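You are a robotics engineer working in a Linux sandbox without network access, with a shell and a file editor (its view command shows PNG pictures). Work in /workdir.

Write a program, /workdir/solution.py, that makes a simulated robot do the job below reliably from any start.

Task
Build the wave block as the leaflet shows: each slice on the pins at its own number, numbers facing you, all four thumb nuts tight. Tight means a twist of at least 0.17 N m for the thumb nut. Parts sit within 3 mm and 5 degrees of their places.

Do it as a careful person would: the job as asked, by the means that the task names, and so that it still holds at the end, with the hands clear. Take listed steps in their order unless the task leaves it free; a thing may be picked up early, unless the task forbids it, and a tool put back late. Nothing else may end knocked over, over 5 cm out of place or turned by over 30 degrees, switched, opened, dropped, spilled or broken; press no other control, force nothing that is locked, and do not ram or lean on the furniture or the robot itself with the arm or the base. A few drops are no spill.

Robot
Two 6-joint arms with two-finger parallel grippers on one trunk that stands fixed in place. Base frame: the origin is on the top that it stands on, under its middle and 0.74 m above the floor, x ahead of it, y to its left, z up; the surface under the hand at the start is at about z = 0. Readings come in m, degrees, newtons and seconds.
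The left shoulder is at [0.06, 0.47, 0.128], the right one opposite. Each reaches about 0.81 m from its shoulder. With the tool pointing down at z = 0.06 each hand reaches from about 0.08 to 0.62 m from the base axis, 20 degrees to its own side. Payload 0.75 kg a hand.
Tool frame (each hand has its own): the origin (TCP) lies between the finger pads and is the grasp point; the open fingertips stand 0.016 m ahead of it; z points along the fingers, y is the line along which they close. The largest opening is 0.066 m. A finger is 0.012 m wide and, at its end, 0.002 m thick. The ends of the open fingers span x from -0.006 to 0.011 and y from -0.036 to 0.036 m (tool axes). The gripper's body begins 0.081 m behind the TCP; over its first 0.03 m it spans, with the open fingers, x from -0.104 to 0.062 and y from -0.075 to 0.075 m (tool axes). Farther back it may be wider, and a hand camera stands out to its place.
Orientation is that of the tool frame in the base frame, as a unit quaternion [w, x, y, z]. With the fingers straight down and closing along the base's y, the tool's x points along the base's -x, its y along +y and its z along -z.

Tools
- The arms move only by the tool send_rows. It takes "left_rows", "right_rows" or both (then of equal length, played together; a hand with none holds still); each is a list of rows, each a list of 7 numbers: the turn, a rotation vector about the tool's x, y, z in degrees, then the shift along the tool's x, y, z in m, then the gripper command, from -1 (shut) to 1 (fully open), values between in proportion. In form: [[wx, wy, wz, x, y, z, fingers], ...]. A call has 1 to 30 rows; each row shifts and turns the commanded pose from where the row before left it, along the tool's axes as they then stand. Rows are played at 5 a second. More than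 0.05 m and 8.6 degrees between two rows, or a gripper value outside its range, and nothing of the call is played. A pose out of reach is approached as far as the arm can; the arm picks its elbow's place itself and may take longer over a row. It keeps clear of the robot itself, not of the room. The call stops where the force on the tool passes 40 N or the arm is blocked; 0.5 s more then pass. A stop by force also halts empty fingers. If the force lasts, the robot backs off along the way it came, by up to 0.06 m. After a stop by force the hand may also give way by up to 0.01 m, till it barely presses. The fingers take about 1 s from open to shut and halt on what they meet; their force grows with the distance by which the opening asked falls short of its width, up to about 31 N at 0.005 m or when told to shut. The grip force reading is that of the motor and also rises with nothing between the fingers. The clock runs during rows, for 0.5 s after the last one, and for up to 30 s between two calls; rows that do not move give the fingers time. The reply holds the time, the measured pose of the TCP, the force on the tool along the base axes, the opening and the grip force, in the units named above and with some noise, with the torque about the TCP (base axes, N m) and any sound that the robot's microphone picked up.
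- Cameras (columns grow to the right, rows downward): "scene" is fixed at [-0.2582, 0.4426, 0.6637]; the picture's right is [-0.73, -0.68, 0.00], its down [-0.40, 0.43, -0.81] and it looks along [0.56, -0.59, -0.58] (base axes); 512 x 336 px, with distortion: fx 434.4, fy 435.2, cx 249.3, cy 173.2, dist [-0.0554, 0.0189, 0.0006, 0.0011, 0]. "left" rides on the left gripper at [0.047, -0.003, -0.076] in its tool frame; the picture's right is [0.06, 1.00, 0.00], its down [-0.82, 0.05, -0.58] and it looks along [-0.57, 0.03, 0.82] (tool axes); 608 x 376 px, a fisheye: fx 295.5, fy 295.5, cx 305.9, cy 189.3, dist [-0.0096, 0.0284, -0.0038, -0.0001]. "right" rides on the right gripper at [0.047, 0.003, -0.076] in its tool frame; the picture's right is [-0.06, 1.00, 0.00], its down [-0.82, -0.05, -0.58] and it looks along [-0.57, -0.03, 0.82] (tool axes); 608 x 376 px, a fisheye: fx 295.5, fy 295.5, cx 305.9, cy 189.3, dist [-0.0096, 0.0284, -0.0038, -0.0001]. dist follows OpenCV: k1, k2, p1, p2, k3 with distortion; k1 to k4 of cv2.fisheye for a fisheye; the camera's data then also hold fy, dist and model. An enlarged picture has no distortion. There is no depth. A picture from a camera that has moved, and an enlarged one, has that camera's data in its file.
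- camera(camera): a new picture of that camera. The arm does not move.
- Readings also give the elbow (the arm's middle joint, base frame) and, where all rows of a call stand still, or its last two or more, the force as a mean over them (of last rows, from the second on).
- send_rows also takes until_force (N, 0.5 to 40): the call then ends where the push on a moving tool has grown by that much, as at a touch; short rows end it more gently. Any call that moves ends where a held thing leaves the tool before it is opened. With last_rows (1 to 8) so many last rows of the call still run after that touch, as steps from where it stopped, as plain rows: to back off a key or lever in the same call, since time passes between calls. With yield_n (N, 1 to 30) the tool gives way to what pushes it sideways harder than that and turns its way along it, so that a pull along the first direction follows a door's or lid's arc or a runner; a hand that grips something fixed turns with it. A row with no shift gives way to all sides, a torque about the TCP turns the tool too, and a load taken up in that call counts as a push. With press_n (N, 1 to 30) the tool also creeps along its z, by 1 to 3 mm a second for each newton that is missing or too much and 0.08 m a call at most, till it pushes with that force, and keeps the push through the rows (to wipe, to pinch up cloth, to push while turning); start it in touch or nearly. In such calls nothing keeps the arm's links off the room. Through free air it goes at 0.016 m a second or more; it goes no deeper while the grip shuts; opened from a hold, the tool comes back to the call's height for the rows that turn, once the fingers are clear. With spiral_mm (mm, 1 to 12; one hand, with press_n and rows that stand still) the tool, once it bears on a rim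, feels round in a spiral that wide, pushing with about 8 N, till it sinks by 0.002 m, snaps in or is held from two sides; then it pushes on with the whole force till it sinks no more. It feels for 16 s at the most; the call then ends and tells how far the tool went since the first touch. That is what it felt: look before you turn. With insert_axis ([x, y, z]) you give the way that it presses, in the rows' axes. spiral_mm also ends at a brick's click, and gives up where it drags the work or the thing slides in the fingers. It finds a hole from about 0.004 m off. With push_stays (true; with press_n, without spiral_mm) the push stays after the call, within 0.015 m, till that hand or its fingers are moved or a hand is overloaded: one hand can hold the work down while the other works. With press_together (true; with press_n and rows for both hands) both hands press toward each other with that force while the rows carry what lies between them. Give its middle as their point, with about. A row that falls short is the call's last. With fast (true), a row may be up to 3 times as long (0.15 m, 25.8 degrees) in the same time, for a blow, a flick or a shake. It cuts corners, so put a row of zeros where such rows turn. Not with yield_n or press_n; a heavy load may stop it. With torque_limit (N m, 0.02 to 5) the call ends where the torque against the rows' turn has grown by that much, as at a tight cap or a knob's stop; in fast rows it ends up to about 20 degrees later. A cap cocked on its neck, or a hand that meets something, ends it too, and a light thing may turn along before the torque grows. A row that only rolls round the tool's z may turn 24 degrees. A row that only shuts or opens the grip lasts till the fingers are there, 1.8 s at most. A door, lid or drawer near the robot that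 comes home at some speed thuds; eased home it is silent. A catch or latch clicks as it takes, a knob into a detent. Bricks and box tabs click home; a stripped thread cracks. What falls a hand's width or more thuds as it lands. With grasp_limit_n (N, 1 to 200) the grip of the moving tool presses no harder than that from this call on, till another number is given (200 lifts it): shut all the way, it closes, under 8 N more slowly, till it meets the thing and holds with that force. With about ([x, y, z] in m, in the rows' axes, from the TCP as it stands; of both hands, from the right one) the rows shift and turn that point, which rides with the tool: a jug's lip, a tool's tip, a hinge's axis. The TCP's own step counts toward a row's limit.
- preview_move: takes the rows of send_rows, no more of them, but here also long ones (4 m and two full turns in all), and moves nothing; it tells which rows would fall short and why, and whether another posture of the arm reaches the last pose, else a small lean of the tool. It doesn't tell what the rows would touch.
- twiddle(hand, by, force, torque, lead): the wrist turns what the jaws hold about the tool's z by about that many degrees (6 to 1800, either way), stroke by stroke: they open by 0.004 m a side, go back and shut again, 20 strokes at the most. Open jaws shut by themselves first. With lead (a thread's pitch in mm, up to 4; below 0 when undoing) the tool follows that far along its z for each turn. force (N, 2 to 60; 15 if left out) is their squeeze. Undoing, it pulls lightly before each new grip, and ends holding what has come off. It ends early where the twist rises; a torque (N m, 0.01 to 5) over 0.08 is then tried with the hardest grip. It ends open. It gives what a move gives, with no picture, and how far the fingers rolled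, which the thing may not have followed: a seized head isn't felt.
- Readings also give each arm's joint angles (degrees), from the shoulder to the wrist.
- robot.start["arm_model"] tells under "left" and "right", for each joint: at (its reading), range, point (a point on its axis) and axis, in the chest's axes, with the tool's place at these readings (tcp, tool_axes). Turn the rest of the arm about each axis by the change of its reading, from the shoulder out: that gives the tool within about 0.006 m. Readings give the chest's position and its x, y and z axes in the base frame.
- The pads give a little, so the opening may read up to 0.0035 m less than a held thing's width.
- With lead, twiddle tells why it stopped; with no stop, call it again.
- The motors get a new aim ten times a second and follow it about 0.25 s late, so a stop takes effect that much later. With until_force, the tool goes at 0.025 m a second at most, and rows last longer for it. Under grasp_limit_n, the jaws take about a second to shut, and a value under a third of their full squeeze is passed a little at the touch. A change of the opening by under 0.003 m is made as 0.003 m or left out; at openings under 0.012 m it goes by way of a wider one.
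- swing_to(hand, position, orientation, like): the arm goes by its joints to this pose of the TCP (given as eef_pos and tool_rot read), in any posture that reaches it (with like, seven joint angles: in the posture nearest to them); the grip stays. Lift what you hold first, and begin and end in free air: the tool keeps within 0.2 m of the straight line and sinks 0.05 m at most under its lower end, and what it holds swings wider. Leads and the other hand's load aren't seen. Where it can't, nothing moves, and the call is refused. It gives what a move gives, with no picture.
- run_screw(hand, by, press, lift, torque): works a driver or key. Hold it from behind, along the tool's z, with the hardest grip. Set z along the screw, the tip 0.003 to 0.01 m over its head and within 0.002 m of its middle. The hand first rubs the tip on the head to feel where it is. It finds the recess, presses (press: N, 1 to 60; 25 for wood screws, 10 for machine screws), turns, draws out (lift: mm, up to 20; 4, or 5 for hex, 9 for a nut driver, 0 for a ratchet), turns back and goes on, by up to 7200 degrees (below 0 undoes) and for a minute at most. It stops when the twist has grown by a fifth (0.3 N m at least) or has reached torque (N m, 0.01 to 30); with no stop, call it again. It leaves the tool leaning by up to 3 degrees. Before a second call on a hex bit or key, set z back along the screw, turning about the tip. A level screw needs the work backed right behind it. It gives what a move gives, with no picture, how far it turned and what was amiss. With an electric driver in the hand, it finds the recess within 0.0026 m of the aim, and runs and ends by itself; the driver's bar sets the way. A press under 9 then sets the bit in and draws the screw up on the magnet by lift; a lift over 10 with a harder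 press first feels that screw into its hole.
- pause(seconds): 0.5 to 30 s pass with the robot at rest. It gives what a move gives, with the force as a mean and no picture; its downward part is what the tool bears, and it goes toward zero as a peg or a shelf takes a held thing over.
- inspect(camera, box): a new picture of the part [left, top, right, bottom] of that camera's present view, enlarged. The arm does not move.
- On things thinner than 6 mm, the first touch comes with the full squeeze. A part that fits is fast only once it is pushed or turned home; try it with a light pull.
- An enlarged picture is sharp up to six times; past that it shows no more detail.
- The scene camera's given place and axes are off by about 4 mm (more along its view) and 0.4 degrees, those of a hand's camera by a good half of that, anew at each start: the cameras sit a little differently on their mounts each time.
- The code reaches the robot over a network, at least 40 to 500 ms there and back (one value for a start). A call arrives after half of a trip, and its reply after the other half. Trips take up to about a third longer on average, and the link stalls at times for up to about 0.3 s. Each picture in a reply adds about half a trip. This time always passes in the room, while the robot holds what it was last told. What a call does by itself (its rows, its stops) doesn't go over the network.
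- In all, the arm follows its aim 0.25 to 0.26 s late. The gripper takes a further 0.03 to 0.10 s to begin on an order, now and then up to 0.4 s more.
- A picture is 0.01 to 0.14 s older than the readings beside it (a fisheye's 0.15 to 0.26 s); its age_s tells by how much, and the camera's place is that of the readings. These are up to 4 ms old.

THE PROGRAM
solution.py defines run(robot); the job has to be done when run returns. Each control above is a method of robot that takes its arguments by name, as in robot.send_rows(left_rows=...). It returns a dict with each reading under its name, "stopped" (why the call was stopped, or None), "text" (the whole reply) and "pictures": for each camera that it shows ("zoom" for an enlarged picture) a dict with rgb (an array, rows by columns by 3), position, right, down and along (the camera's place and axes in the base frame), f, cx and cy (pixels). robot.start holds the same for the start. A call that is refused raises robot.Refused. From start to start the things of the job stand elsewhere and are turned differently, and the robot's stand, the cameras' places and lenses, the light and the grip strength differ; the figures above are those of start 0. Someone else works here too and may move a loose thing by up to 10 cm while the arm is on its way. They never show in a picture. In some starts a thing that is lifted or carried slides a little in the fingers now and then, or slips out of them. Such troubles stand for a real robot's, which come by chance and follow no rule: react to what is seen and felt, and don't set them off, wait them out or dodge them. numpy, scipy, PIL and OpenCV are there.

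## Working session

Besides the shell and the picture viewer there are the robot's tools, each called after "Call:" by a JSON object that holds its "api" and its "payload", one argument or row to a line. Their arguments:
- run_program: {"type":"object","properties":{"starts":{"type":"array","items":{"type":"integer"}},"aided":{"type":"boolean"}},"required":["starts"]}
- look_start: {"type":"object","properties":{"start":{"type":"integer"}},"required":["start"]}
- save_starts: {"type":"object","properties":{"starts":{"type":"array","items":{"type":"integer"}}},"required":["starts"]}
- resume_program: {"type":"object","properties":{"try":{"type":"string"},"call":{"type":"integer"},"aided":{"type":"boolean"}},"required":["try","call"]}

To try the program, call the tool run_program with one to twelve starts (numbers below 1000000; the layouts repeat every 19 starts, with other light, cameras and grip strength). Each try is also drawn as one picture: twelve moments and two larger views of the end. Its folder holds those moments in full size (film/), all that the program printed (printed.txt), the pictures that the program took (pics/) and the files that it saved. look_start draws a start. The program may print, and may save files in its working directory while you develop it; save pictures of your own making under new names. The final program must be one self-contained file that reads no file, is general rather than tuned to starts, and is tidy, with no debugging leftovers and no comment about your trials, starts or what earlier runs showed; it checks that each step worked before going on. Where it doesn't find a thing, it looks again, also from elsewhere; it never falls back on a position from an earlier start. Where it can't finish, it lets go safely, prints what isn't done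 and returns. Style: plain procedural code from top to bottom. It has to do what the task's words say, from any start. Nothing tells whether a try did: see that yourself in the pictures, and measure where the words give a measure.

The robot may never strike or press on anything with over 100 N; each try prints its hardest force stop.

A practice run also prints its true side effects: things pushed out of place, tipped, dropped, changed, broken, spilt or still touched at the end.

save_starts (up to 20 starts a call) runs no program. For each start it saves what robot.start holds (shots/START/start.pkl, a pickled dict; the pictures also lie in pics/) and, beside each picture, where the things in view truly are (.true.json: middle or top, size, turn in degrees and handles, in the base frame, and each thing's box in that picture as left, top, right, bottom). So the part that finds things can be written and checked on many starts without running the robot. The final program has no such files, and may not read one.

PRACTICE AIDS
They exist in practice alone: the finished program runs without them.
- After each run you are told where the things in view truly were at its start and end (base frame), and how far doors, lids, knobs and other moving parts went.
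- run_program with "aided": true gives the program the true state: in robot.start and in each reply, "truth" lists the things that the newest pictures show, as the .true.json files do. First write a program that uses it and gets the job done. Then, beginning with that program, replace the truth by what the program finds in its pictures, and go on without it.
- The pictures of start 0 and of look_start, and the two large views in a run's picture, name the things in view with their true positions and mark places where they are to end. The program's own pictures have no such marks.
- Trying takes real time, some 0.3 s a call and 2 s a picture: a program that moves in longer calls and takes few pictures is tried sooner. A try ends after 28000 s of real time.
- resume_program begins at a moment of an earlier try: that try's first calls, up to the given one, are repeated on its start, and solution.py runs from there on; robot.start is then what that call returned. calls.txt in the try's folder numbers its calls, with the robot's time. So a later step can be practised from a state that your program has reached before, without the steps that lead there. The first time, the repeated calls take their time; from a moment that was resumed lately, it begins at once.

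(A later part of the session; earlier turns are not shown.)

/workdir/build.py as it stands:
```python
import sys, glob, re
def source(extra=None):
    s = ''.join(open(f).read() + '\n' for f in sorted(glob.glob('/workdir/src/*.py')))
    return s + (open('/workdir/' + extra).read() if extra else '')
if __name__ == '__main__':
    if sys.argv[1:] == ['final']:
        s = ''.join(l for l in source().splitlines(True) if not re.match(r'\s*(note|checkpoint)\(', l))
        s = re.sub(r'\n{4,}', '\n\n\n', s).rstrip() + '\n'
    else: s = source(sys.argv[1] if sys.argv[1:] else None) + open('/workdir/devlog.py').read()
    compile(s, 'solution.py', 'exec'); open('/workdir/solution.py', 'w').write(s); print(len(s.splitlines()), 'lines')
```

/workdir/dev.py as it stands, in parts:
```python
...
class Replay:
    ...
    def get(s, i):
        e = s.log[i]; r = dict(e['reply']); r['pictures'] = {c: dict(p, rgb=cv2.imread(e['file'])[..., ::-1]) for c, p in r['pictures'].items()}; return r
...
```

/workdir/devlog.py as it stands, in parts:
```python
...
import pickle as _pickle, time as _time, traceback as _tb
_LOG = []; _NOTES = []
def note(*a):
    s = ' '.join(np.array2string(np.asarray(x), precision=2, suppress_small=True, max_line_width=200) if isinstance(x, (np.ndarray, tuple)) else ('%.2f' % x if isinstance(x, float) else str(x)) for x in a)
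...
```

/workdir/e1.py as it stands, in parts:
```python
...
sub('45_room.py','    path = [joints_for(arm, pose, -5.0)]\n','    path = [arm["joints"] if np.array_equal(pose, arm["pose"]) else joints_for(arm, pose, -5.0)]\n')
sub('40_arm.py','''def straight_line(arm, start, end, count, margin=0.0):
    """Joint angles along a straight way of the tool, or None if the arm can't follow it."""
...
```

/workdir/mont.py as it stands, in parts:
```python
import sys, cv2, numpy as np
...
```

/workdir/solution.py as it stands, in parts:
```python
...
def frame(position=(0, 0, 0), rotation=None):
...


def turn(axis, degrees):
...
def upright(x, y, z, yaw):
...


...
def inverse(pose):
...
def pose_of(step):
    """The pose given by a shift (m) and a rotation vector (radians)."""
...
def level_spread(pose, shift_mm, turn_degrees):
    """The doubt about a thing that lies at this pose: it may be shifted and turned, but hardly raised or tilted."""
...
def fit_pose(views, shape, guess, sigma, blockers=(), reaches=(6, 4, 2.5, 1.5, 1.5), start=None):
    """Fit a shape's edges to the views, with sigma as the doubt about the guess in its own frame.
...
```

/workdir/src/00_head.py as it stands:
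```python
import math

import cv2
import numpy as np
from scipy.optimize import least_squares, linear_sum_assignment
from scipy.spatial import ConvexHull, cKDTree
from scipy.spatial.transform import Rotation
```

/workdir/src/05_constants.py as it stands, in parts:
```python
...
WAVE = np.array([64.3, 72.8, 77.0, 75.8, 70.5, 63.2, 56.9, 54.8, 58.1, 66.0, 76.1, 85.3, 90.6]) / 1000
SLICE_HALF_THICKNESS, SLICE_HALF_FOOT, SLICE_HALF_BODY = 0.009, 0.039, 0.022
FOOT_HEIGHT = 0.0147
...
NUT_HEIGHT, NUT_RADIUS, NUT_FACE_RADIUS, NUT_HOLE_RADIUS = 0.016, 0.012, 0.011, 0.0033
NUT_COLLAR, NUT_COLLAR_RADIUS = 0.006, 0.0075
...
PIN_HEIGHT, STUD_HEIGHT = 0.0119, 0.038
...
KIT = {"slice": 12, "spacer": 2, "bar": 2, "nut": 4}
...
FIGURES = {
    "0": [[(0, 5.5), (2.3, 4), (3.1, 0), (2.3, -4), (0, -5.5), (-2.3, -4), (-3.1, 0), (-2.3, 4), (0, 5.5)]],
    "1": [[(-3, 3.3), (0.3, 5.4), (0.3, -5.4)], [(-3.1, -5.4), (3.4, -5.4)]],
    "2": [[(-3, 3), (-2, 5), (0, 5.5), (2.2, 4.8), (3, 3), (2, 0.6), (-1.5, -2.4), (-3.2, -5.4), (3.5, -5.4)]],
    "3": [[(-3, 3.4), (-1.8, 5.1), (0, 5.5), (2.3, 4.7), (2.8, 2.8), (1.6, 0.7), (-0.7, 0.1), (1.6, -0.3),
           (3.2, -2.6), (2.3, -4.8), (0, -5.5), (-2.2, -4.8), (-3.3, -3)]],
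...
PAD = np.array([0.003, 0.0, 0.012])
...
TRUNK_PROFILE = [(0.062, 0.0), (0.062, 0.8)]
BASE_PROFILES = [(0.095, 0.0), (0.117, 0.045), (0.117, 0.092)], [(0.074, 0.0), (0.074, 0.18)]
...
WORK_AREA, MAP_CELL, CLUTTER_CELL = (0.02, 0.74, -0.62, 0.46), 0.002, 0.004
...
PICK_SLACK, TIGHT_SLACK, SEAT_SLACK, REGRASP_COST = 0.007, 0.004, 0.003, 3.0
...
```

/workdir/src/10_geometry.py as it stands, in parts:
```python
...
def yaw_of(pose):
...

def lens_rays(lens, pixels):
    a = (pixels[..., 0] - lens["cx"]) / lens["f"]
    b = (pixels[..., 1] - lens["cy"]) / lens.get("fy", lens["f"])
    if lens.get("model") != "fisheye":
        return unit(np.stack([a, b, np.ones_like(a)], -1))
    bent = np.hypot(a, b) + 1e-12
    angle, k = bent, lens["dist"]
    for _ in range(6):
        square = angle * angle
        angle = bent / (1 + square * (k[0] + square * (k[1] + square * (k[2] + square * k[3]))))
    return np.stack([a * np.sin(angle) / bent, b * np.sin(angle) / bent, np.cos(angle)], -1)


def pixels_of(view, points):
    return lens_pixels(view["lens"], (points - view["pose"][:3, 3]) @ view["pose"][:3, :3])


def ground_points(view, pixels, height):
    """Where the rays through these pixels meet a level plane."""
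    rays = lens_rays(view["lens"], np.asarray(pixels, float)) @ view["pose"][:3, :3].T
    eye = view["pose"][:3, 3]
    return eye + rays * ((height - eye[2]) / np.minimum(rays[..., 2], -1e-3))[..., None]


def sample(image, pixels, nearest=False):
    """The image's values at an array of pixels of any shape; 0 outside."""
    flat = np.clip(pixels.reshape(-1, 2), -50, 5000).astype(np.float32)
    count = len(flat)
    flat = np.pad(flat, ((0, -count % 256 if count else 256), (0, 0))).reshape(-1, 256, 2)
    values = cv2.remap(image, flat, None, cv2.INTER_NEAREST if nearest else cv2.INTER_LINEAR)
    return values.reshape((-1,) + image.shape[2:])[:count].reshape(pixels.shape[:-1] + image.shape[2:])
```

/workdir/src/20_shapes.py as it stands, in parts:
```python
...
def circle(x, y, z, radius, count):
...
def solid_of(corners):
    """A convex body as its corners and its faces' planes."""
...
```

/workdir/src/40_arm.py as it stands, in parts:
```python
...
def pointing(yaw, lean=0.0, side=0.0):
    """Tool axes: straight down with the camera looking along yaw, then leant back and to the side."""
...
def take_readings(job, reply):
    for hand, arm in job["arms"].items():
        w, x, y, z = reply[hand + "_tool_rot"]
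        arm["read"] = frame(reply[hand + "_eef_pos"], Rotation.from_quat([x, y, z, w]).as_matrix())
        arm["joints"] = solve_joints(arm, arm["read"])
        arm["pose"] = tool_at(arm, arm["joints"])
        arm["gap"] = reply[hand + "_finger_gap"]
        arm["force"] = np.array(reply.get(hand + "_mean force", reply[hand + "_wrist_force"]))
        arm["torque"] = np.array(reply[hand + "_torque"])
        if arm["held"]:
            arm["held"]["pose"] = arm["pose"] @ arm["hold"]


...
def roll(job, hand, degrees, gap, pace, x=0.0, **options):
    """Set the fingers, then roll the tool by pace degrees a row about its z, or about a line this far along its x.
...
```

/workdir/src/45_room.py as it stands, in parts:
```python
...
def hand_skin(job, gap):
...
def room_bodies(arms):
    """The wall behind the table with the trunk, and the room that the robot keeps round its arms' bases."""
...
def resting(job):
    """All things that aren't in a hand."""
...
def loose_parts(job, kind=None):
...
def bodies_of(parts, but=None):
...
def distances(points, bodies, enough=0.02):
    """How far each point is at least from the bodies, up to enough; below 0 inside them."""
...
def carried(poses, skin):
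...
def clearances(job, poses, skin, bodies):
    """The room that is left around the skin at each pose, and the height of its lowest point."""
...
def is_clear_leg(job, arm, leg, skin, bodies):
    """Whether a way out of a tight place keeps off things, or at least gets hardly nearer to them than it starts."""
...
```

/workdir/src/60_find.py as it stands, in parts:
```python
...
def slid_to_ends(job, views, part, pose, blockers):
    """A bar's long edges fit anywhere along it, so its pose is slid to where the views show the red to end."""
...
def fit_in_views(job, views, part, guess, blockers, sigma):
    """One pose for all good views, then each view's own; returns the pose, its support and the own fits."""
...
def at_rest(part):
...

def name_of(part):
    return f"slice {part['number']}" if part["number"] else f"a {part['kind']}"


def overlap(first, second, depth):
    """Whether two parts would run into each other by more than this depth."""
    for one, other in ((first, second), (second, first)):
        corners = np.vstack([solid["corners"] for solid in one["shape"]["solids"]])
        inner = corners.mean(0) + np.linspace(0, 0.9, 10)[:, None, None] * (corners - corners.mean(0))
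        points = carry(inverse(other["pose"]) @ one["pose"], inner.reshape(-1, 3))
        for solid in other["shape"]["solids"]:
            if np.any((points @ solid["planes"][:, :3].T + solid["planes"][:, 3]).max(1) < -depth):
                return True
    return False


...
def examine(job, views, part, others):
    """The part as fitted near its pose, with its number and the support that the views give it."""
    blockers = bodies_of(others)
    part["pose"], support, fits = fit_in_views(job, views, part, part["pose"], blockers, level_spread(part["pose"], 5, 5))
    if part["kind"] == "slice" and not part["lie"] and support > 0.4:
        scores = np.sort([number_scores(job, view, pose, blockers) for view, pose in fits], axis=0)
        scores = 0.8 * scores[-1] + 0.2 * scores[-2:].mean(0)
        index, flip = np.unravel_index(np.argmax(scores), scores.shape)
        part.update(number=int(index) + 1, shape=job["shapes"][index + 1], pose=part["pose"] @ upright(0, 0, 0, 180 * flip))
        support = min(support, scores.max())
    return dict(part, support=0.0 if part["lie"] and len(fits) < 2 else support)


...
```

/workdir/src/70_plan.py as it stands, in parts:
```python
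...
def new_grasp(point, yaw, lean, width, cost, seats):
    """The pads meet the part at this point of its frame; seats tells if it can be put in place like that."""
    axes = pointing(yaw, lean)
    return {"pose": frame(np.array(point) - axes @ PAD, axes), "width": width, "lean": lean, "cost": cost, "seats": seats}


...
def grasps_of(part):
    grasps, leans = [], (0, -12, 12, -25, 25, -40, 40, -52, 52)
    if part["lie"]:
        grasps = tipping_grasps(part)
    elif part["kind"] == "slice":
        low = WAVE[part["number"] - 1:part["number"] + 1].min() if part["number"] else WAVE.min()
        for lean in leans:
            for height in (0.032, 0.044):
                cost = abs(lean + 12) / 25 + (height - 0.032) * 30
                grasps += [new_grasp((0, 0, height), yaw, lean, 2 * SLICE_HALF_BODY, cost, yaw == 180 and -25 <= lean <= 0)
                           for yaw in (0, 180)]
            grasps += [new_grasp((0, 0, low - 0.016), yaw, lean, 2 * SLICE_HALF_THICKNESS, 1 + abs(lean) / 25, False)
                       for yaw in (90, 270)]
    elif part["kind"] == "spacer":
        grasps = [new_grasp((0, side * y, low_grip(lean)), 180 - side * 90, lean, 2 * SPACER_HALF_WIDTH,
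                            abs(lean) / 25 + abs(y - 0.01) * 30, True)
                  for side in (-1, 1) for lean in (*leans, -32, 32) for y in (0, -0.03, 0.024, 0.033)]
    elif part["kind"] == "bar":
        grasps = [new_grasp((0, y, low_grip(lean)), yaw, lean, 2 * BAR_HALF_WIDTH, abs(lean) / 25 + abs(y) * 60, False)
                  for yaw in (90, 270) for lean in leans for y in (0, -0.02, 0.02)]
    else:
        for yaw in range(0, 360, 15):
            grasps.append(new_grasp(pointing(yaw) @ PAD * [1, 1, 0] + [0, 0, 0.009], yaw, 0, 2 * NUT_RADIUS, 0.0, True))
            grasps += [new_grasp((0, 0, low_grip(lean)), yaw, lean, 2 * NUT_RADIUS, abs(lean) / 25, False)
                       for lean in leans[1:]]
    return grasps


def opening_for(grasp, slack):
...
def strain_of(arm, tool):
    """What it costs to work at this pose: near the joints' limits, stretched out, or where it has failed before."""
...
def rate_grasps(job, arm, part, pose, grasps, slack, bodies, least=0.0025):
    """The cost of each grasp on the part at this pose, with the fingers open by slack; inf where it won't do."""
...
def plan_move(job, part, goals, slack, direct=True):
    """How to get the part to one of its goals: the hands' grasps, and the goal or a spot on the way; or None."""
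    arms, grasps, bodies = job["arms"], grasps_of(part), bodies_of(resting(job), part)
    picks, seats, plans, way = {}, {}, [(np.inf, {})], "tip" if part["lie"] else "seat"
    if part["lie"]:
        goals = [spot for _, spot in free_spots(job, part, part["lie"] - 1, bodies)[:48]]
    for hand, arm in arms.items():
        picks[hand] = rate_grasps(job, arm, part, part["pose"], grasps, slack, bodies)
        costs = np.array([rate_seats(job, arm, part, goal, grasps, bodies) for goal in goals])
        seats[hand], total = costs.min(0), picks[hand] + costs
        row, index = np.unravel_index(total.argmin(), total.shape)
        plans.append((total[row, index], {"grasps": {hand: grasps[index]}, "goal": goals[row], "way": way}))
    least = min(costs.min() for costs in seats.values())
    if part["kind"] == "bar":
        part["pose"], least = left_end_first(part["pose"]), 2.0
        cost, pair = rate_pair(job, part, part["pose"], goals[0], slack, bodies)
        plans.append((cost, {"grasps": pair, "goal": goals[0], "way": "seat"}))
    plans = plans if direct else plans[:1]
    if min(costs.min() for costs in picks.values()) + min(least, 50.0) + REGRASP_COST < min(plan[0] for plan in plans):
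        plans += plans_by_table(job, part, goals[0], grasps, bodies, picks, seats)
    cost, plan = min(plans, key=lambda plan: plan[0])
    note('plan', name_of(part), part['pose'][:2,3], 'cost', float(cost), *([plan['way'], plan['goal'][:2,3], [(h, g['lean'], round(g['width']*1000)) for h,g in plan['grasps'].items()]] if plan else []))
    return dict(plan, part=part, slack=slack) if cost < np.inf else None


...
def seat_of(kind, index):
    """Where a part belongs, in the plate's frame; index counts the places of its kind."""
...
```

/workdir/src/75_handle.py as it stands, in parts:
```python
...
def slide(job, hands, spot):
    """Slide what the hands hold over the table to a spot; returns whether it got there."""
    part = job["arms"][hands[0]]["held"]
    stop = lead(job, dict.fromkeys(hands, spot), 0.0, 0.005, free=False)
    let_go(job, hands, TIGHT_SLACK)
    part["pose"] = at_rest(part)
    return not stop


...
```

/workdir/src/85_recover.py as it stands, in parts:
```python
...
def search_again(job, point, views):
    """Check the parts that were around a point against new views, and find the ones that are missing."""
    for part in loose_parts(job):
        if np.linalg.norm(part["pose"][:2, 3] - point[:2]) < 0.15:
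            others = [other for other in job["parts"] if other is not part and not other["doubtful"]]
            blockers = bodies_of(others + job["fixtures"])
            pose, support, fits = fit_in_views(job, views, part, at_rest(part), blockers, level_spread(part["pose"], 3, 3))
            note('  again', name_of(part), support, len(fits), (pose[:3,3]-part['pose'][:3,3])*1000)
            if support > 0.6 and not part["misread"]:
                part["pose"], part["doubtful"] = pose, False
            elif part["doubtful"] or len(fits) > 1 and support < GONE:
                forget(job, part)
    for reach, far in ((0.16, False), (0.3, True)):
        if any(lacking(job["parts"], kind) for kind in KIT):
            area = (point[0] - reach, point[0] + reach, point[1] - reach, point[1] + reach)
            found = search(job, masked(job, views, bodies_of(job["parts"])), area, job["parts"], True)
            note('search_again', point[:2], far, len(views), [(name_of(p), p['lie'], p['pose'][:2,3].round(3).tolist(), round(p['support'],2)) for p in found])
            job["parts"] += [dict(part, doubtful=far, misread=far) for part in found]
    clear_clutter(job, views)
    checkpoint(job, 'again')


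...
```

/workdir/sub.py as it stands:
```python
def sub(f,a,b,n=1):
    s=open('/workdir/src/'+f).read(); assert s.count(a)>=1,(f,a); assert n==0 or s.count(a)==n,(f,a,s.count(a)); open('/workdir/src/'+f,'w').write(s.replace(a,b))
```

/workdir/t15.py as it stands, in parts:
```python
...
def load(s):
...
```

```bash
cd /workdir && cat > e3.py <<'E'
from sub import sub
def cut(f,a,b):
    s=open('src/'+f).read(); i=s.index(a); j=s.index(b); open('src/'+f,'w').write(s[:i]+s[j:]); return s[i:j]
x=cut('10_geometry.py','def lens_rays','def pixels_of')+cut('10_geometry.py','def ground_points','def sample')+cut('60_find.py','def name_of','def overlap')
sub('00_head.py','import ConvexHull, cKDTree','import ConvexHull')
sub('40_arm.py','''        arm["force"] = np.array(reply.get(hand + "_mean force", reply[hand + "_wrist_force"]))\n''','')
d=open('devlog.py').read()
d=d.replace('_LOG = []; _NOTES = []\n','_LOG = []; _NOTES = []\n'+x+'''_take = take_readings
def take_readings(job, reply):
    _take(job, reply)
    for hand, arm in job["arms"].items(): arm["force"] = np.array(reply.get(hand + "_mean force", reply[hand + "_wrist_force"]))
''')
open('devlog.py','w').write(d)
E
python3 e3.py; python3 build.py final; python3 unused.py; awk 'length>120 {print FILENAME": "FNR": "length}' src/*.py | wc -l; awk 'length>120 && !/^ *note\(/ {print FILENAME":"FNR": "$0}' src/*.py
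```

```text
2364 lines
unused fn run
lines 2364 >120: 29 max 135
once:  hand out of reach; once:  if undone else ; once: _eef_pos; once: _finger_gap; once: _tool_rot; once: _torque; once: a nut not tight; once: a nut perhaps not all the way down; once: along; once: arm_model; once: chest axes; once: chest position; once: down; once: ij; once: point; once: rgb; once: stable; once: table; once: text; 39
src/05_constants.py:20: ENTRY = {"slice": PIN_HEIGHT, "spacer": STUD_HEIGHT, "bar": STUD_HEIGHT - FOOT_HEIGHT, "nut": STUD_HEIGHT - 2 * FOOT_HEIGHT}
src/20_shapes.py:113:     shape["solids"].append(solid_of(np.vstack([circle(0, 0, z, NUT_COLLAR_RADIUS, 12) for z in (0, NUT_HEIGHT - 0.001)])))
src/40_arm.py:196:     rows = [[0.0] * 6 + [arm["grip"]]] + [[0.0, 0.0, float(degrees / count), *map(float, step[:3, 3]), arm["grip"]]] * count
src/45_room.py:32:     posts = [((0, 0), TRUNK_PROFILE)] + [(arm["shoulder"][:2], profile) for arm in arms.values() for profile in BASE_PROFILES]
src/45_room.py:51:     return [part for part in resting(job) if part["kind"] in KIT and part["place"] is None and kind in (None, part["kind"])]
src/45_room.py:160:     return (legs[0], sunk, legs[1]) if all(is_clear_leg(job, arm, leg, skin, bodies) for leg in legs) else (up, across, down)
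src/60_find.py:68:             score = score + weight * np.roll(match, np.round(turn("z", yaw)[:2, 1] * -shift / MAP_CELL).astype(int), (0, 1))
src/60_find.py:113:     pose = fit_pose(views, shape, slid_to_ends(job, views, part, guess, blockers), sigma, blockers, (6, 4, 3, 2))["pose"]
src/60_find.py:126:         strokes = [np.round((np.array(stroke) * size + middle) * 4 - 0.5).astype(np.int32) for stroke in FIGURES[figure]]
src/60_find.py:137:         grid[..., 2] = np.interp(grid[..., 0], (-SLICE_HALF_THICKNESS, SLICE_HALF_THICKNESS), WAVE[number - 1:number + 1])
src/60_find.py:183:     """What may lie in an area (x0, x1, y0, y1), the likeliest first: kind, spot and the ways to lie there (lie, yaw)."""
src/60_find.py:188:     standing = [(low, 0.5, SLICE_HALF_THICKNESS, SLICE_HALF_FOOT, 0), (high, 0.5, SLICE_HALF_THICKNESS, SLICE_HALF_BODY, 0)]
src/60_find.py:190:     spacer = [(low * (1 - red), 1.0, SPACER_HALF_WIDTH, SPACER_HALF_LENGTH, 0), (high, -0.4, SLICE_HALF_THICKNESS, SLICE_HALF_BODY, 0)]
src/60_find.py:205:     part["pose"], support, fits = fit_in_views(job, views, part, part["pose"], blockers, level_spread(part["pose"], 5, 5))
src/60_find.py:210:         part.update(number=int(index) + 1, shape=job["shapes"][index + 1], pose=part["pose"] @ upright(0, 0, 0, 180 * flip))
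src/70_plan.py:8:     return {"pose": frame(np.array(point) - axes @ PAD, axes), "width": width, "lean": lean, "cost": cost, "seats": seats}
src/70_plan.py:37:                 grasps += [new_grasp((0, 0, height), yaw, lean, 2 * SLICE_HALF_BODY, cost, yaw == 180 and -25 <= lean <= 0)
src/70_plan.py:67:     return max(0.0, 1 - spare / 20) + max(0.0, 52 - joints[2]) / 4 + abs(joints[5]) / 300 + abs(joints[3]) / 90 + 3 * failures
src/70_plan.py:88:     yaws = {"nut": [0], "bar": [0, -20, 20], "spacer": range(0, 180, 15)}.get(None if part["lie"] else part["kind"], range(0, 360, 30))
src/70_plan.py:171:                 first = max(starts, key=lambda first: sideways[first:first + count].min() - 1e-5 * abs(first + count / 2 - 30))
src/70_plan.py:281:     return [job["plate"] @ seat_of(kind, index) @ upright(0, 0, 0, yaw) for yaw in ([0, 180] if kind == "spacer" else [0])]
src/70_plan.py:290:     first = linear_sum_assignment([[np.sum((part["pose"][:2, 3] - seat) ** 2) for part in parts] for seat in seats])[1][0]
src/70_plan.py:307:         gaps = [(distances(outline, bodies_of([other]), 0.08).min(), other) for other in loose_parts(job) if other is not part]
src/75_handle.py:87:         job["arms"][hand].update(held=part, grasp=grasp, hold=pose_of(slip * [1, 0, 1, 0, 1, 0]) @ inverse(grasp["pose"]))
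src/75_handle.py:136:     paths = {arm["hand"]: [joints_for(arm, pose @ inverse(start) @ arm["pose"], -3.0) for pose in way or ()] for arm in arms}
src/80_nuts.py:6:     """Set the held nut on its stud and give it a first turn; returns its seat's middle if a pull shows that it holds."""
src/85_recover.py:20:         chosen.append(max(options, key=lambda one: min([0.13] + [np.linalg.norm(one[2] - two[2]) for two in chosen]) - one[3]))
src/85_recover.py:41:             pose, support, fits = fit_in_views(job, views, part, at_rest(part), blockers, level_spread(part["pose"], 3, 3))
src/85_recover.py:69:     """Look from several sides for a part that has left the fingers: on the place that it was bound for, or elsewhere."""
```

```bash
cd /workdir && cat > e4.py <<'E'
from sub import sub
sub('05_constants.py','"bar": STUD_HEIGHT - FOOT_HEIGHT, "nut":','"bar": STUD_HEIGHT - FOOT_HEIGHT,\n         "nut":')
sub('20_shapes.py','''    shape["solids"].append(solid_of(np.vstack([circle(0, 0, z, NUT_COLLAR_RADIUS, 12) for z in (0, NUT_HEIGHT - 0.001)])))
''','''    collar = np.vstack([circle(0, 0, z, NUT_COLLAR_RADIUS, 12) for z in (0, NUT_HEIGHT - 0.001)])
    shape["solids"].append(solid_of(collar))
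''')
sub('40_arm.py','''    rows = [[0.0] * 6 + [arm["grip"]]] + [[0.0, 0.0, float(degrees / count), *map(float, step[:3, 3]), arm["grip"]]] * count
''','''    row = [0.0, 0.0, float(degrees / count), *map(float, step[:3, 3]), arm["grip"]]
    rows = [[0.0] * 6 + [arm["grip"]]] + [row] * count
''')
sub('45_room.py','''    posts = [((0, 0), TRUNK_PROFILE)] + [(arm["shoulder"][:2], profile) for arm in arms.values() for profile in BASE_PROFILES]
''','''    posts = [((0, 0), TRUNK_PROFILE)]
    posts += [(arm["shoulder"][:2], profile) for arm in arms.values() for profile in BASE_PROFILES]
''')
sub('45_room.py','''    return [part for part in resting(job) if part["kind"] in KIT and part["place"] is None and kind in (None, part["kind"])]
''','''    return [part for part in resting(job) if part["kind"] in ([kind] if kind else KIT) and part["place"] is None]
''')
sub('45_room.py','''    return (legs[0], sunk, legs[1]) if all(is_clear_leg(job, arm, leg, skin, bodies) for leg in legs) else (up, across, down)
''','''    if all(is_clear_leg(job, arm, leg, skin, bodies) for leg in legs):
        return legs[0], sunk, legs[1]
    return up, across, down
''')
sub('60_find.py','''            score = score + weight * np.roll(match, np.round(turn("z", yaw)[:2, 1] * -shift / MAP_CELL).astype(int), (0, 1))
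''','''            cells = np.round(turn("z", yaw)[:2, 1] * -shift / MAP_CELL).astype(int)
            score = score + weight * np.roll(match, cells, (0, 1))
''')
sub('60_find.py','''    pose = fit_pose(views, shape, slid_to_ends(job, views, part, guess, blockers), sigma, blockers, (6, 4, 3, 2))["pose"]
''','''    guess = slid_to_ends(job, views, part, guess, blockers)
    pose = fit_pose(views, shape, guess, sigma, blockers, (6, 4, 3, 2))["pose"]
''')
sub('60_find.py','''        strokes = [np.round((np.array(stroke) * size + middle) * 4 - 0.5).astype(np.int32) for stroke in FIGURES[figure]]
''','''        strokes = [np.int32(np.round((np.array(stroke) * size + middle) * 4 - 0.5)) for stroke in FIGURES[figure]]
''')
sub('60_find.py','''        grid[..., 2] = np.interp(grid[..., 0], (-SLICE_HALF_THICKNESS, SLICE_HALF_THICKNESS), WAVE[number - 1:number + 1])
''','''        grid[..., 2] = np.interp(grid[..., 0] / SLICE_HALF_THICKNESS, (-1, 1), WAVE[number - 1:number + 1])
''')
sub('60_find.py','''    """What may lie in an area (x0, x1, y0, y1), the likeliest first: kind, spot and the ways to lie there (lie, yaw)."""''','''    """What may lie in an area (x0, x1, y0, y1), the likeliest first: kind, spot and ways to lie there (lie, yaw)."""''')
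sub('60_find.py','''    standing = [(low, 0.5, SLICE_HALF_THICKNESS, SLICE_HALF_FOOT, 0), (high, 0.5, SLICE_HALF_THICKNESS, SLICE_HALF_BODY, 0)]
''','''    standing = [(low, 0.5, SLICE_HALF_THICKNESS, SLICE_HALF_FOOT, 0),
                (high, 0.5, SLICE_HALF_THICKNESS, SLICE_HALF_BODY, 0)]
''')
sub('60_find.py','''SPACER_HALF_LENGTH, 0), (high, -0.4,''','''SPACER_HALF_LENGTH, 0),
              (high, -0.4,''')
sub('60_find.py','''    blockers = bodies_of(others)
    part["pose"], support, fits = fit_in_views(job, views, part, part["pose"], blockers, level_spread(part["pose"], 5, 5))
''','''    blockers, sigma = bodies_of(others), level_spread(part["pose"], 5, 5)
    part["pose"], support, fits = fit_in_views(job, views, part, part["pose"], blockers, sigma)
''')
sub('60_find.py','''        part.update(number=int(index) + 1, shape=job["shapes"][index + 1], pose=part["pose"] @ upright(0, 0, 0, 180 * flip))
''','''        part.update(number=int(index) + 1, shape=job["shapes"][index + 1])
        part["pose"] = part["pose"] @ upright(0, 0, 0, 180 * flip)
''')
sub('70_plan.py','''    axes = pointing(yaw, lean)
    return {"pose": frame(np.array(point) - axes @ PAD, axes), "width"''','''    pose = frame(point, pointing(yaw, lean)) @ frame(-PAD)
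    return {"pose": pose, "width"''')
sub('70_plan.py','''                cost = abs(lean + 12) / 25 + (height - 0.032) * 30
                grasps += [new_grasp((0, 0, height), yaw, lean, 2 * SLICE_HALF_BODY, cost, yaw == 180 and -25 <= lean <= 0)
''','''                cost, seats = abs(lean + 12) / 25 + (height - 0.032) * 30, -25 <= lean <= 0
                grasps += [new_grasp((0, 0, height), yaw, lean, 2 * SLICE_HALF_BODY, cost, seats and yaw == 180)
''')
sub('70_plan.py','''    return max(0.0, 1 - spare / 20) + max(0.0, 52 - joints[2]) / 4 + abs(joints[5]) / 300 + abs(joints[3]) / 90 + 3 * failures
''','''    bent_wrist = abs(joints[5]) / 300 + abs(joints[3]) / 90
    return max(0.0, 1 - spare / 20) + max(0.0, 52 - joints[2]) / 4 + bent_wrist + 3 * failures
''')
sub('70_plan.py','''    yaws = {"nut": [0], "bar": [0, -20, 20], "spacer": range(0, 180, 15)}.get(None if part["lie"] else part["kind"], range(0, 360, 30))
''','''    turns = {"slice": range(0, 360, 30), "spacer": range(0, 180, 15), "bar": [0, -20, 20], "nut": [0]}
    yaws = range(0, 360, 30) if part["lie"] else turns[part["kind"]]
''')
sub('70_plan.py','''                first = max(starts, key=lambda first: sideways[first:first + count].min() - 1e-5 * abs(first + count / 2 - 30))
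''','''                first = max(starts, key=lambda at: sideways[at:at + count].min() - 1e-5 * abs(at + count / 2 - 30))
''')
sub('70_plan.py','''    return [job["plate"] @ seat_of(kind, index) @ upright(0, 0, 0, yaw) for yaw in ([0, 180] if kind == "spacer" else [0])]
''','''    yaws = [0, 180] if kind == "spacer" else [0]
    return [job["plate"] @ seat_of(kind, index) @ upright(0, 0, 0, yaw) for yaw in yaws]
''')
sub('70_plan.py','''    first = linear_sum_assignment([[np.sum((part["pose"][:2, 3] - seat) ** 2) for part in parts] for seat in seats])[1][0]
''','''    squares = [[np.sum((part["pose"][:2, 3] - seat) ** 2) for part in parts] for seat in seats]
    first = linear_sum_assignment(squares)[1][0]
''')
sub('70_plan.py','''        gaps = [(distances(outline, bodies_of([other]), 0.08).min(), other) for other in loose_parts(job) if other is not part]
''','''        gaps = [(distances(outline, bodies_of([other]), 0.08).min(), other)
                for other in loose_parts(job) if other is not part]
''')
sub('75_handle.py','''        job["arms"][hand].update(held=part, grasp=grasp, hold=pose_of(slip * [1, 0, 1, 0, 1, 0]) @ inverse(grasp["pose"]))
''','''        hold = pose_of(slip * [1, 0, 1, 0, 1, 0]) @ inverse(grasp["pose"])
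        job["arms"][hand].update(held=part, grasp=grasp, hold=hold)
''')
sub('75_handle.py','''for pose in way or ()] for arm in arms}''','''for pose in way or ()]
             for arm in arms}''')
sub('80_nuts.py','''give it a first turn; returns its seat's middle if a pull shows that it holds."""''','''give it a first turn; returns its seat's middle if it holds under a pull."""''')
sub('85_recover.py','''        chosen.append(max(options, key=lambda one: min([0.13] + [np.linalg.norm(one[2] - two[2]) for two in chosen]) - one[3]))
''','''        gains = [min([0.13] + [np.linalg.norm(eye - other[2]) for other in chosen]) - cost for *_, eye, cost in options]
        chosen.append(options[np.argmax(gains)])
''')
sub('85_recover.py','''            blockers = bodies_of(others + job["fixtures"])
            pose, support, fits = fit_in_views(job, views, part, at_rest(part), blockers, level_spread(part["pose"], 3, 3))
''','''            blockers, sigma = bodies_of(others + job["fixtures"]), level_spread(part["pose"], 3, 3)
            pose, support, fits = fit_in_views(job, views, part, at_rest(part), blockers, sigma)
''')
sub('85_recover.py','''that has left the fingers: on the place that it was bound for, or elsewhere."""''','''that has left the fingers: on the place it was bound for, or elsewhere."""''')
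E
python3 e4.py; python3 build.py final; python3 unused.py; awk 'length>120' solution.py; python3 build.py; python3 t50.py runs/022_start114/job_slice11_444.pkl | cut -c1-200
```

```text
2383 lines
unused fn run
lines 2383 >120: 0 max 120
once:  hand out of reach; once:  if undone else ; once: _eef_pos; once: _finger_gap; once: _tool_rot; once: _torque; once: a nut not tight; once: a nut perhaps not all the way down; once: along; once: arm_model; once: chest axes; once: chest position; once: down; once: ij; once: point; once: rgb; once: stable; once: table; once: text; 2496 lines
== runs/022_start114/job_slice11_444.pkl
  spacer [ 0.4  -0.06] table 0 0.05 14 36 | 37 37 37 57 57 57 37 37 36 | 31 17
  spacer [0.12 0.1 ] seat 25 0.04 14 37 | 58 68 77 77 77 | 64
  spacer [ 0.41 -0.32] seat 25 0.09 14 34 44 | 44 43 41 53 78 103 127 128 128 129 130 131 133 133 134 | 124 98 78 64
  nut [0.09 0.01] table 40 0.12 8 15 23 49 | 72 93 93 93 93 91 66 | 52 32 17
  nut [0.21 0.14] seat 0 0.06 14 37 | 39 40 41 41 41 61 70 70 77 86 86 | 78 64
  nut [ 0.17 -0.46] table 40 0.08 7 15 23 30 37 | 37 37 | 32 18
  nut [ 0.26 -0.4 ] seat 0 0.09 14 36 | 36 36 36 36 36 36 37 37 37 56 66 66 66 76 76 86 106 106 | 98 78 64
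  nut [0.34 0.  ] seat 0 0.07 14 36 | 36 36 36 36 56 56 66 76 76 86 86 86 | 78 64
  nut [ 0.13 -0.34] table 12 0.09 14 34 60 90 104 | 124 131 131 131 119 103 106 106 106 81 56 35 | 18
  nut [ 0.34 -0.04] seat 0 0.08 13 33 39 | 40 56 81 92 108 121 130 130 125 | 98 78 64
```

```bash
cd /workdir && ls runs/021_start102 | grep "slice11\|spacer"; python3 t50.py runs/021_start102/job_slice11_*.pkl | cut -c1-200; grep -n "plan a spacer" runs/021_start102/notes.txt
```

```text
job_slice11_365.pkl
job_spacer0_400.pkl
job_spacer1_420.pkl
== runs/021_start102/job_slice11_365.pkl
  spacer [ 0.47 -0.08] seat -32 0.09 13 33 40 | 44 48 47 51 54 79 80 92 96 100 102 104 100 | 78 64
  spacer [ 0.4  -0.16] table 0 0.03 12 32 58 88 118 125 | 126 126 126 126 126 126 126 | 108 77 52 32 17
NO PLAN spacer
  nut [ 0.03 -0.15] seat 0 1.37 None
  nut [ 0.2  -0.37] table 12 0.08 13 33 59 89 100 | 116 125 125 122 107 119 119 119 116 91 66 41 | 31 17
  nut [ 0.18 -0.32] seat 0 0.09 14 34 60 66 | 77 98 108 119 129 129 129 129 129 128 128 127 126 116 | 98 78 64
  nut [0.21 0.1 ] seat 0 0.05 14 36 | 37 39 60 79 79 79 76 75 | 64
  nut [0.14 0.02] seat 0 0.09 13 37 | 62 87 112 114 115 115 115 108 122 125 125 125 | 98 78 64
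317:[365] plan a spacer [ 0.47 -0.08] cost 8.45 seat [ 0.27 -0.04] [('left', -32, 22)]
328:[377] plan a spacer [ 0.48 -0.02] cost 7.79 seat [ 0.27 -0.04] [('left', -25, 22)]
350:[400] plan a spacer [ 0.46 -0.19] cost 6.07 seat [ 0.27 -0.34] [('right', 25, 22)]
```

```bash
cd /workdir && cat > t54.py <<'E'
exec(open('dev.py').read())
def note(*a): pass
for f in ['runs/021_start102/job_slice11_365.pkl','runs/021_start102/job_spacer0_400.pkl']:
    job=pickle.load(open(f,'rb')); job['room']=room_bodies(job['arms'])
    print(f,[(name_of(p),p['pose'][:2,3].round(3),round(yaw_of(p['pose']))) for p in loose_parts(job)+job['fixtures']])
    p=[p for p in loose_parts(job,'spacer') if p['pose'][1,3]<-0.15][0]
    gs=grasps_of(p); bodies=bodies_of(resting(job),p)
    for sl in (PICK_SLACK,TIGHT_SLACK):
      for h,a in job['arms'].items():
        c=rate_grasps(job,a,p,p['pose'],gs,sl,bodies); print(sl,h,[(gs[i]['lean'],round(gs[i]['pose'][1,3],3),round(c[i],1)) for i in np.nonzero(c<np.inf)[0]])
    print(np.argwhere(job['clutter']>0).shape, [ (np.array(x)*CLUTTER_CELL+(WORK_AREA[0],WORK_AREA[2])).round(2) for x in np.argwhere(job['standing']>0)[::40] if 0.3<x[0]*CLUTTER_CELL<0.55 and abs(x[1]*CLUTTER_CELL+WORK_AREA[2]+0.2)<0.2])
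E
python3 t54.py
```

```text
runs/021_start102/job_slice11_365.pkl [('a spacer', array([ 0.47, -0.19]), 8), ('a spacer', array([ 0.47, -0.08]), 12), ('a bar', array([ 0.36, -0.17]), 2), ('a bar', array([ 0.4 , -0.16]), 1), ('a nut', array([ 0.2 , -0.37]), 0), ('a nut', array([ 0.18, -0.32]), 0), ('a nut', array([0.21, 0.1 ]), 0), ('a nut', array([ 0.03, -0.15]), 0), ('a plate', array([ 0.27, -0.2 ]), -90), ('a leaflet', array([ 0.53, -0.19]), -90)]
0.007 left []
0.007 right []
0.004 left []
0.004 right []
(2769, 2) []
runs/021_start102/job_spacer0_400.pkl [('a spacer', array([ 0.47, -0.19]), 8), ('a bar', array([ 0.36, -0.17]), 2), ('a bar', array([ 0.4 , -0.16]), 0), ('a nut', array([ 0.2 , -0.37]), 0), ('a nut', array([ 0.18, -0.32]), 0), ('a nut', array([0.21, 0.1 ]), 0), ('a nut', array([ 0.03, -0.15]), 0), ('a plate', array([ 0.27, -0.2 ]), -90), ('a leaflet', array([ 0.53, -0.19]), -90)]
0.007 left []
0.007 right [(0, np.float64(0.027), np.float64(1.6)), (-12, np.float64(0.03), np.float64(2.2)), (12, np.float64(-0.005), np.float64(1.3)), (12, np.float64(0.025), np.float64(2.2)), (25, np.float64(0.022), np.float64(2.8)), (0, np.float64(0.027), np.float64(0.6)), (0, np.float64(0.036), np.float64(0.9)), (-12, np.float64(0.033), np.float64(1.5)), (12, np.float64(0.005), np.float64(1.1)), (12, np.float64(0.029), np.float64(1.2)), (12, np.float64(0.038), np.float64(1.5)), (25, np.float64(0.032), np.float64(1.9)), (25, np.float64(0.041), np.float64(2.3))]
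0.004 left []
0.004 right [(0, np.float64(0.027), np.float64(1.6)), (-12, np.float64(0.03), np.float64(2.2)), (12, np.float64(-0.005), np.float64(1.3)), (12, np.float64(0.025), np.float64(2.2)), (25, np.float64(0.022), np.float64(2.8)), (0, np.float64(0.027), np.float64(0.6)), (0, np.float64(0.036), np.float64(0.9)), (-12, np.float64(0.033), np.float64(1.5)), (12, np.float64(0.005), np.float64(1.1)), (12, np.float64(0.029), np.float64(1.2)), (12, np.float64(0.038), np.float64(1.5)), (25, np.float64(0.032), np.float64(1.9)), (25, np.float64(0.041), np.float64(2.3))]
(2767, 2) []
```

```bash
cd /workdir && cat >> t54.py <<'E'
    a=job['arms']['right']; print(p['pose'][:3,3]*1000, job['fixtures'][1]['pose'][:3,3]*1000)
    tools=[p['pose']@g['pose'] for g in gs]; st=np.array([strain_of(a,t) for t in tools]); ok=np.nonzero(st<np.inf)[0]
    sk=hand_skin(job,opening_for(gs[0],TIGHT_SLACK)); r,low=clearances(job,[tools[i] for i in ok],sk,bodies)
    print(r*1000); print(low*1000); print(distances(carried([tools[i] for i in ok], sk), [(p['shape']['solids'],p['pose'])]).min(1)*1000)
E
python3 t54.py | grep -v "^0.00" | cut -c1-300
```

```text
runs/021_start102/job_slice11_365.pkl [('a spacer', array([ 0.47, -0.19]), 8), ('a spacer', array([ 0.47, -0.08]), 12), ('a bar', array([ 0.36, -0.17]), 2), ('a bar', array([ 0.4 , -0.16]), 1), ('a nut', array([ 0.2 , -0.37]), 0), ('a nut', array([ 0.18, -0.32]), 0), ('a nut', array([0.21, 0.1 ]), 0
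(2769, 2) []
[ 465.58 -193.77   -3.61] [ 526.58 -194.09    0.  ]
[ 20.    20.    17.11  15.97  20.    20.    20.    20.    15.67  19.47  12.64  11.5   20.    16.93  20.    19.8    9.43  13.23   6.4    5.26  16.98  10.4   16.36  15.22   0.85   4.64  -2.19  -3.33
  -2.48  -2.47   4.82  -6.72  -2.92  -9.75 -10.89  19.3   14.28  19.09  17.96   5.58   9.38   2.54   1.41  20.    16.86  20.    20.    16.52  12.72  19.55  20.    20.    20.    20.    17.96  10.6
   6.8   13.64  14.78  20.    19.93  17.02  13.3    2.31  -1.48   5.35   6.49   1.67   1.69   9.32   4.98  -5.09  -8.88  -2.05  -0.91  -2.46   6.9    3.1    9.93  11.07  18.19  17.88  13.1    9.55]
[  0.86   0.85   0.87   0.88   0.81   0.8    0.82   0.82   0.92   0.9    0.93   0.93   0.63   0.62   0.64   0.64   0.84   0.83   0.85   0.86   0.28   0.27   0.29   0.29   0.6    0.59   0.61   0.62
  -0.1   -0.09  -0.08 -14.68 -14.69 -14.67 -14.67   0.48   0.47   0.49   0.5    0.75   0.74   0.76   0.77   0.86   0.88   0.85   0.85   0.81   0.83   0.8    0.8    0.91   0.93   0.9    0.9    0.63
   0.65   0.62   0.62   0.84   0.85   0.83   0.83   0.28   0.29   0.27   0.27   0.6    0.61   0.59   0.59  -0.09  -0.08  -0.1   -0.11 -14.79   0.49   0.5    0.48   0.47   0.75   0.76   0.74   0.74]
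[4. 4. 4. 4. 4. 4. 4. 4. 4. 4. 4. 4. 4. 4. 4. 4. 4. 4. 4. 4. 4. 4. 4. 4. 4. 4. 4. 4. 4. 4. 4. 4. 4. 4. 4. 4. 4. 4. 4. 4. 4. 4. 4. 4. 4. 4. 4. 4. 4. 4. 4. 4. 4. 4. 4. 4. 4. 4. 4. 4. 4. 4. 4. 4. 4. 4.
 4. 4. 4. 4. 4. 4. 4. 4. 4. 4. 4. 4. 4. 4. 4. 4. 4. 4.]
runs/021_start102/job_spacer0_400.pkl [('a spacer', array([ 0.47, -0.19]), 8), ('a bar', array([ 0.36, -0.17]), 2), ('a bar', array([ 0.4 , -0.16]), 0), ('a nut', array([ 0.2 , -0.37]), 0), ('a nut', array([ 0.18, -0.32]), 0), ('a nut', array([0.21, 0.1 ]), 0), ('a nut', array([ 0.03, -0.15]), 0), (
(2767, 2) []
[ 464.53 -193.34   -3.01] [ 526.58 -194.09    0.  ]
[20.   20.   18.21 17.09 20.   20.   20.   20.   16.77 20.   13.77 12.65 20.   19.54 20.   20.   10.57 14.31  7.58  6.45 16.71 15.17 17.33 16.21  2.03  5.77 -0.96 -2.08 11.42 12.08 10.96 -5.5  -1.75
 -8.49 -9.61 20.   17.78 20.   18.95  6.74 10.48  3.75  2.62 20.   17.96 20.   20.   17.6  13.86 20.   20.   20.   20.   20.   20.   11.73  7.99 14.72 15.84 20.   20.   18.62 17.77  3.49 -0.25  6.48
  7.6  15.56 15.89 12.54 11.41 -3.87 -7.61 -0.88  0.24 10.32  8.05  4.31 11.04 12.16 19.06 18.86 17.16 16.03]
[  1.47   1.57   1.39   1.37   1.45   1.55   1.37   1.35   1.52   1.62   1.45   1.42   1.27   1.36   1.19   1.16   1.45   1.55   1.38   1.35   0.91   1.01   0.83   0.81   1.22   1.31   1.14   1.11
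   0.53   0.45   0.43 -14.57 -14.48 -14.65 -14.68   1.12   1.21   1.04   1.01   1.36   1.46   1.29   1.26   1.47   1.37   1.55   1.57   1.42   1.32   1.49   1.52   1.55   1.46   1.63   1.66   1.24
   1.15   1.32   1.35   1.48   1.38   1.55   1.58   0.9    0.8    0.97   1.     1.23   1.14   1.31   1.34   0.52   0.43   0.6    0.63 -13.74   1.1    1.     1.17   1.2    1.38   1.29   1.46   1.49]
[4. 4. 4. 4. 4. 4. 4. 4. 4. 4. 4. 4. 4. 4. 4. 4. 4. 4. 4. 4. 4. 4. 4. 4. 4. 4. 4. 4. 4. 4. 4. 4. 4. 4. 4. 4. 4. 4. 4. 4. 4. 4. 4. 4. 4. 4. 4. 4. 4. 4. 4. 4. 4. 4. 4. 4. 4. 4. 4. 4. 4. 4. 4. 4. 4. 4.
 4. 4. 4. 4. 4. 4. 4. 4. 4. 4. 4. 4. 4. 4. 4. 4. 4. 4.]
```

```bash
cd /workdir && cat > e5.py <<'E'
from sub import sub
sub('70_plan.py','''    arms, grasps, bodies = job["arms"], grasps_of(part), bodies_of(resting(job), part)
''','''    part["pose"] = at_rest(part)
    arms, grasps, bodies = job["arms"], grasps_of(part), bodies_of(resting(job), part)
''')
E
python3 e5.py; python3 build.py; python3 t50.py runs/021_start102/job_slice11_*.pkl | cut -c1-200
```

```text
2497 lines
== runs/021_start102/job_slice11_365.pkl
  spacer [ 0.47 -0.08] seat -32 0.1 13 33 40 | 44 48 47 51 54 79 80 92 96 100 102 104 100 | 78 64
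  spacer [ 0.47 -0.19] seat 25 0.09 13 33 38 | 39 40 41 42 43 43 43 55 81 106 131 131 130 129 127 118 | 98 78 64
  nut [ 0.03 -0.15] seat 0 1.52 None
  nut [ 0.2  -0.37] table 12 0.1 14 33 60 90 100 | 116 125 125 122 107 119 119 119 116 91 66 41 | 31 17
  nut [ 0.18 -0.32] seat 0 0.11 14 34 60 66 | 77 98 108 119 129 129 129 129 129 128 128 127 126 116 | 98 78 64
  nut [0.21 0.1 ] seat 0 0.05 13 35 | 37 39 60 79 79 79 76 75 | 64
  nut [0.14 0.02] seat 0 0.1 13 37 | 62 87 112 114 115 115 115 108 122 125 125 125 | 98 78 64
```

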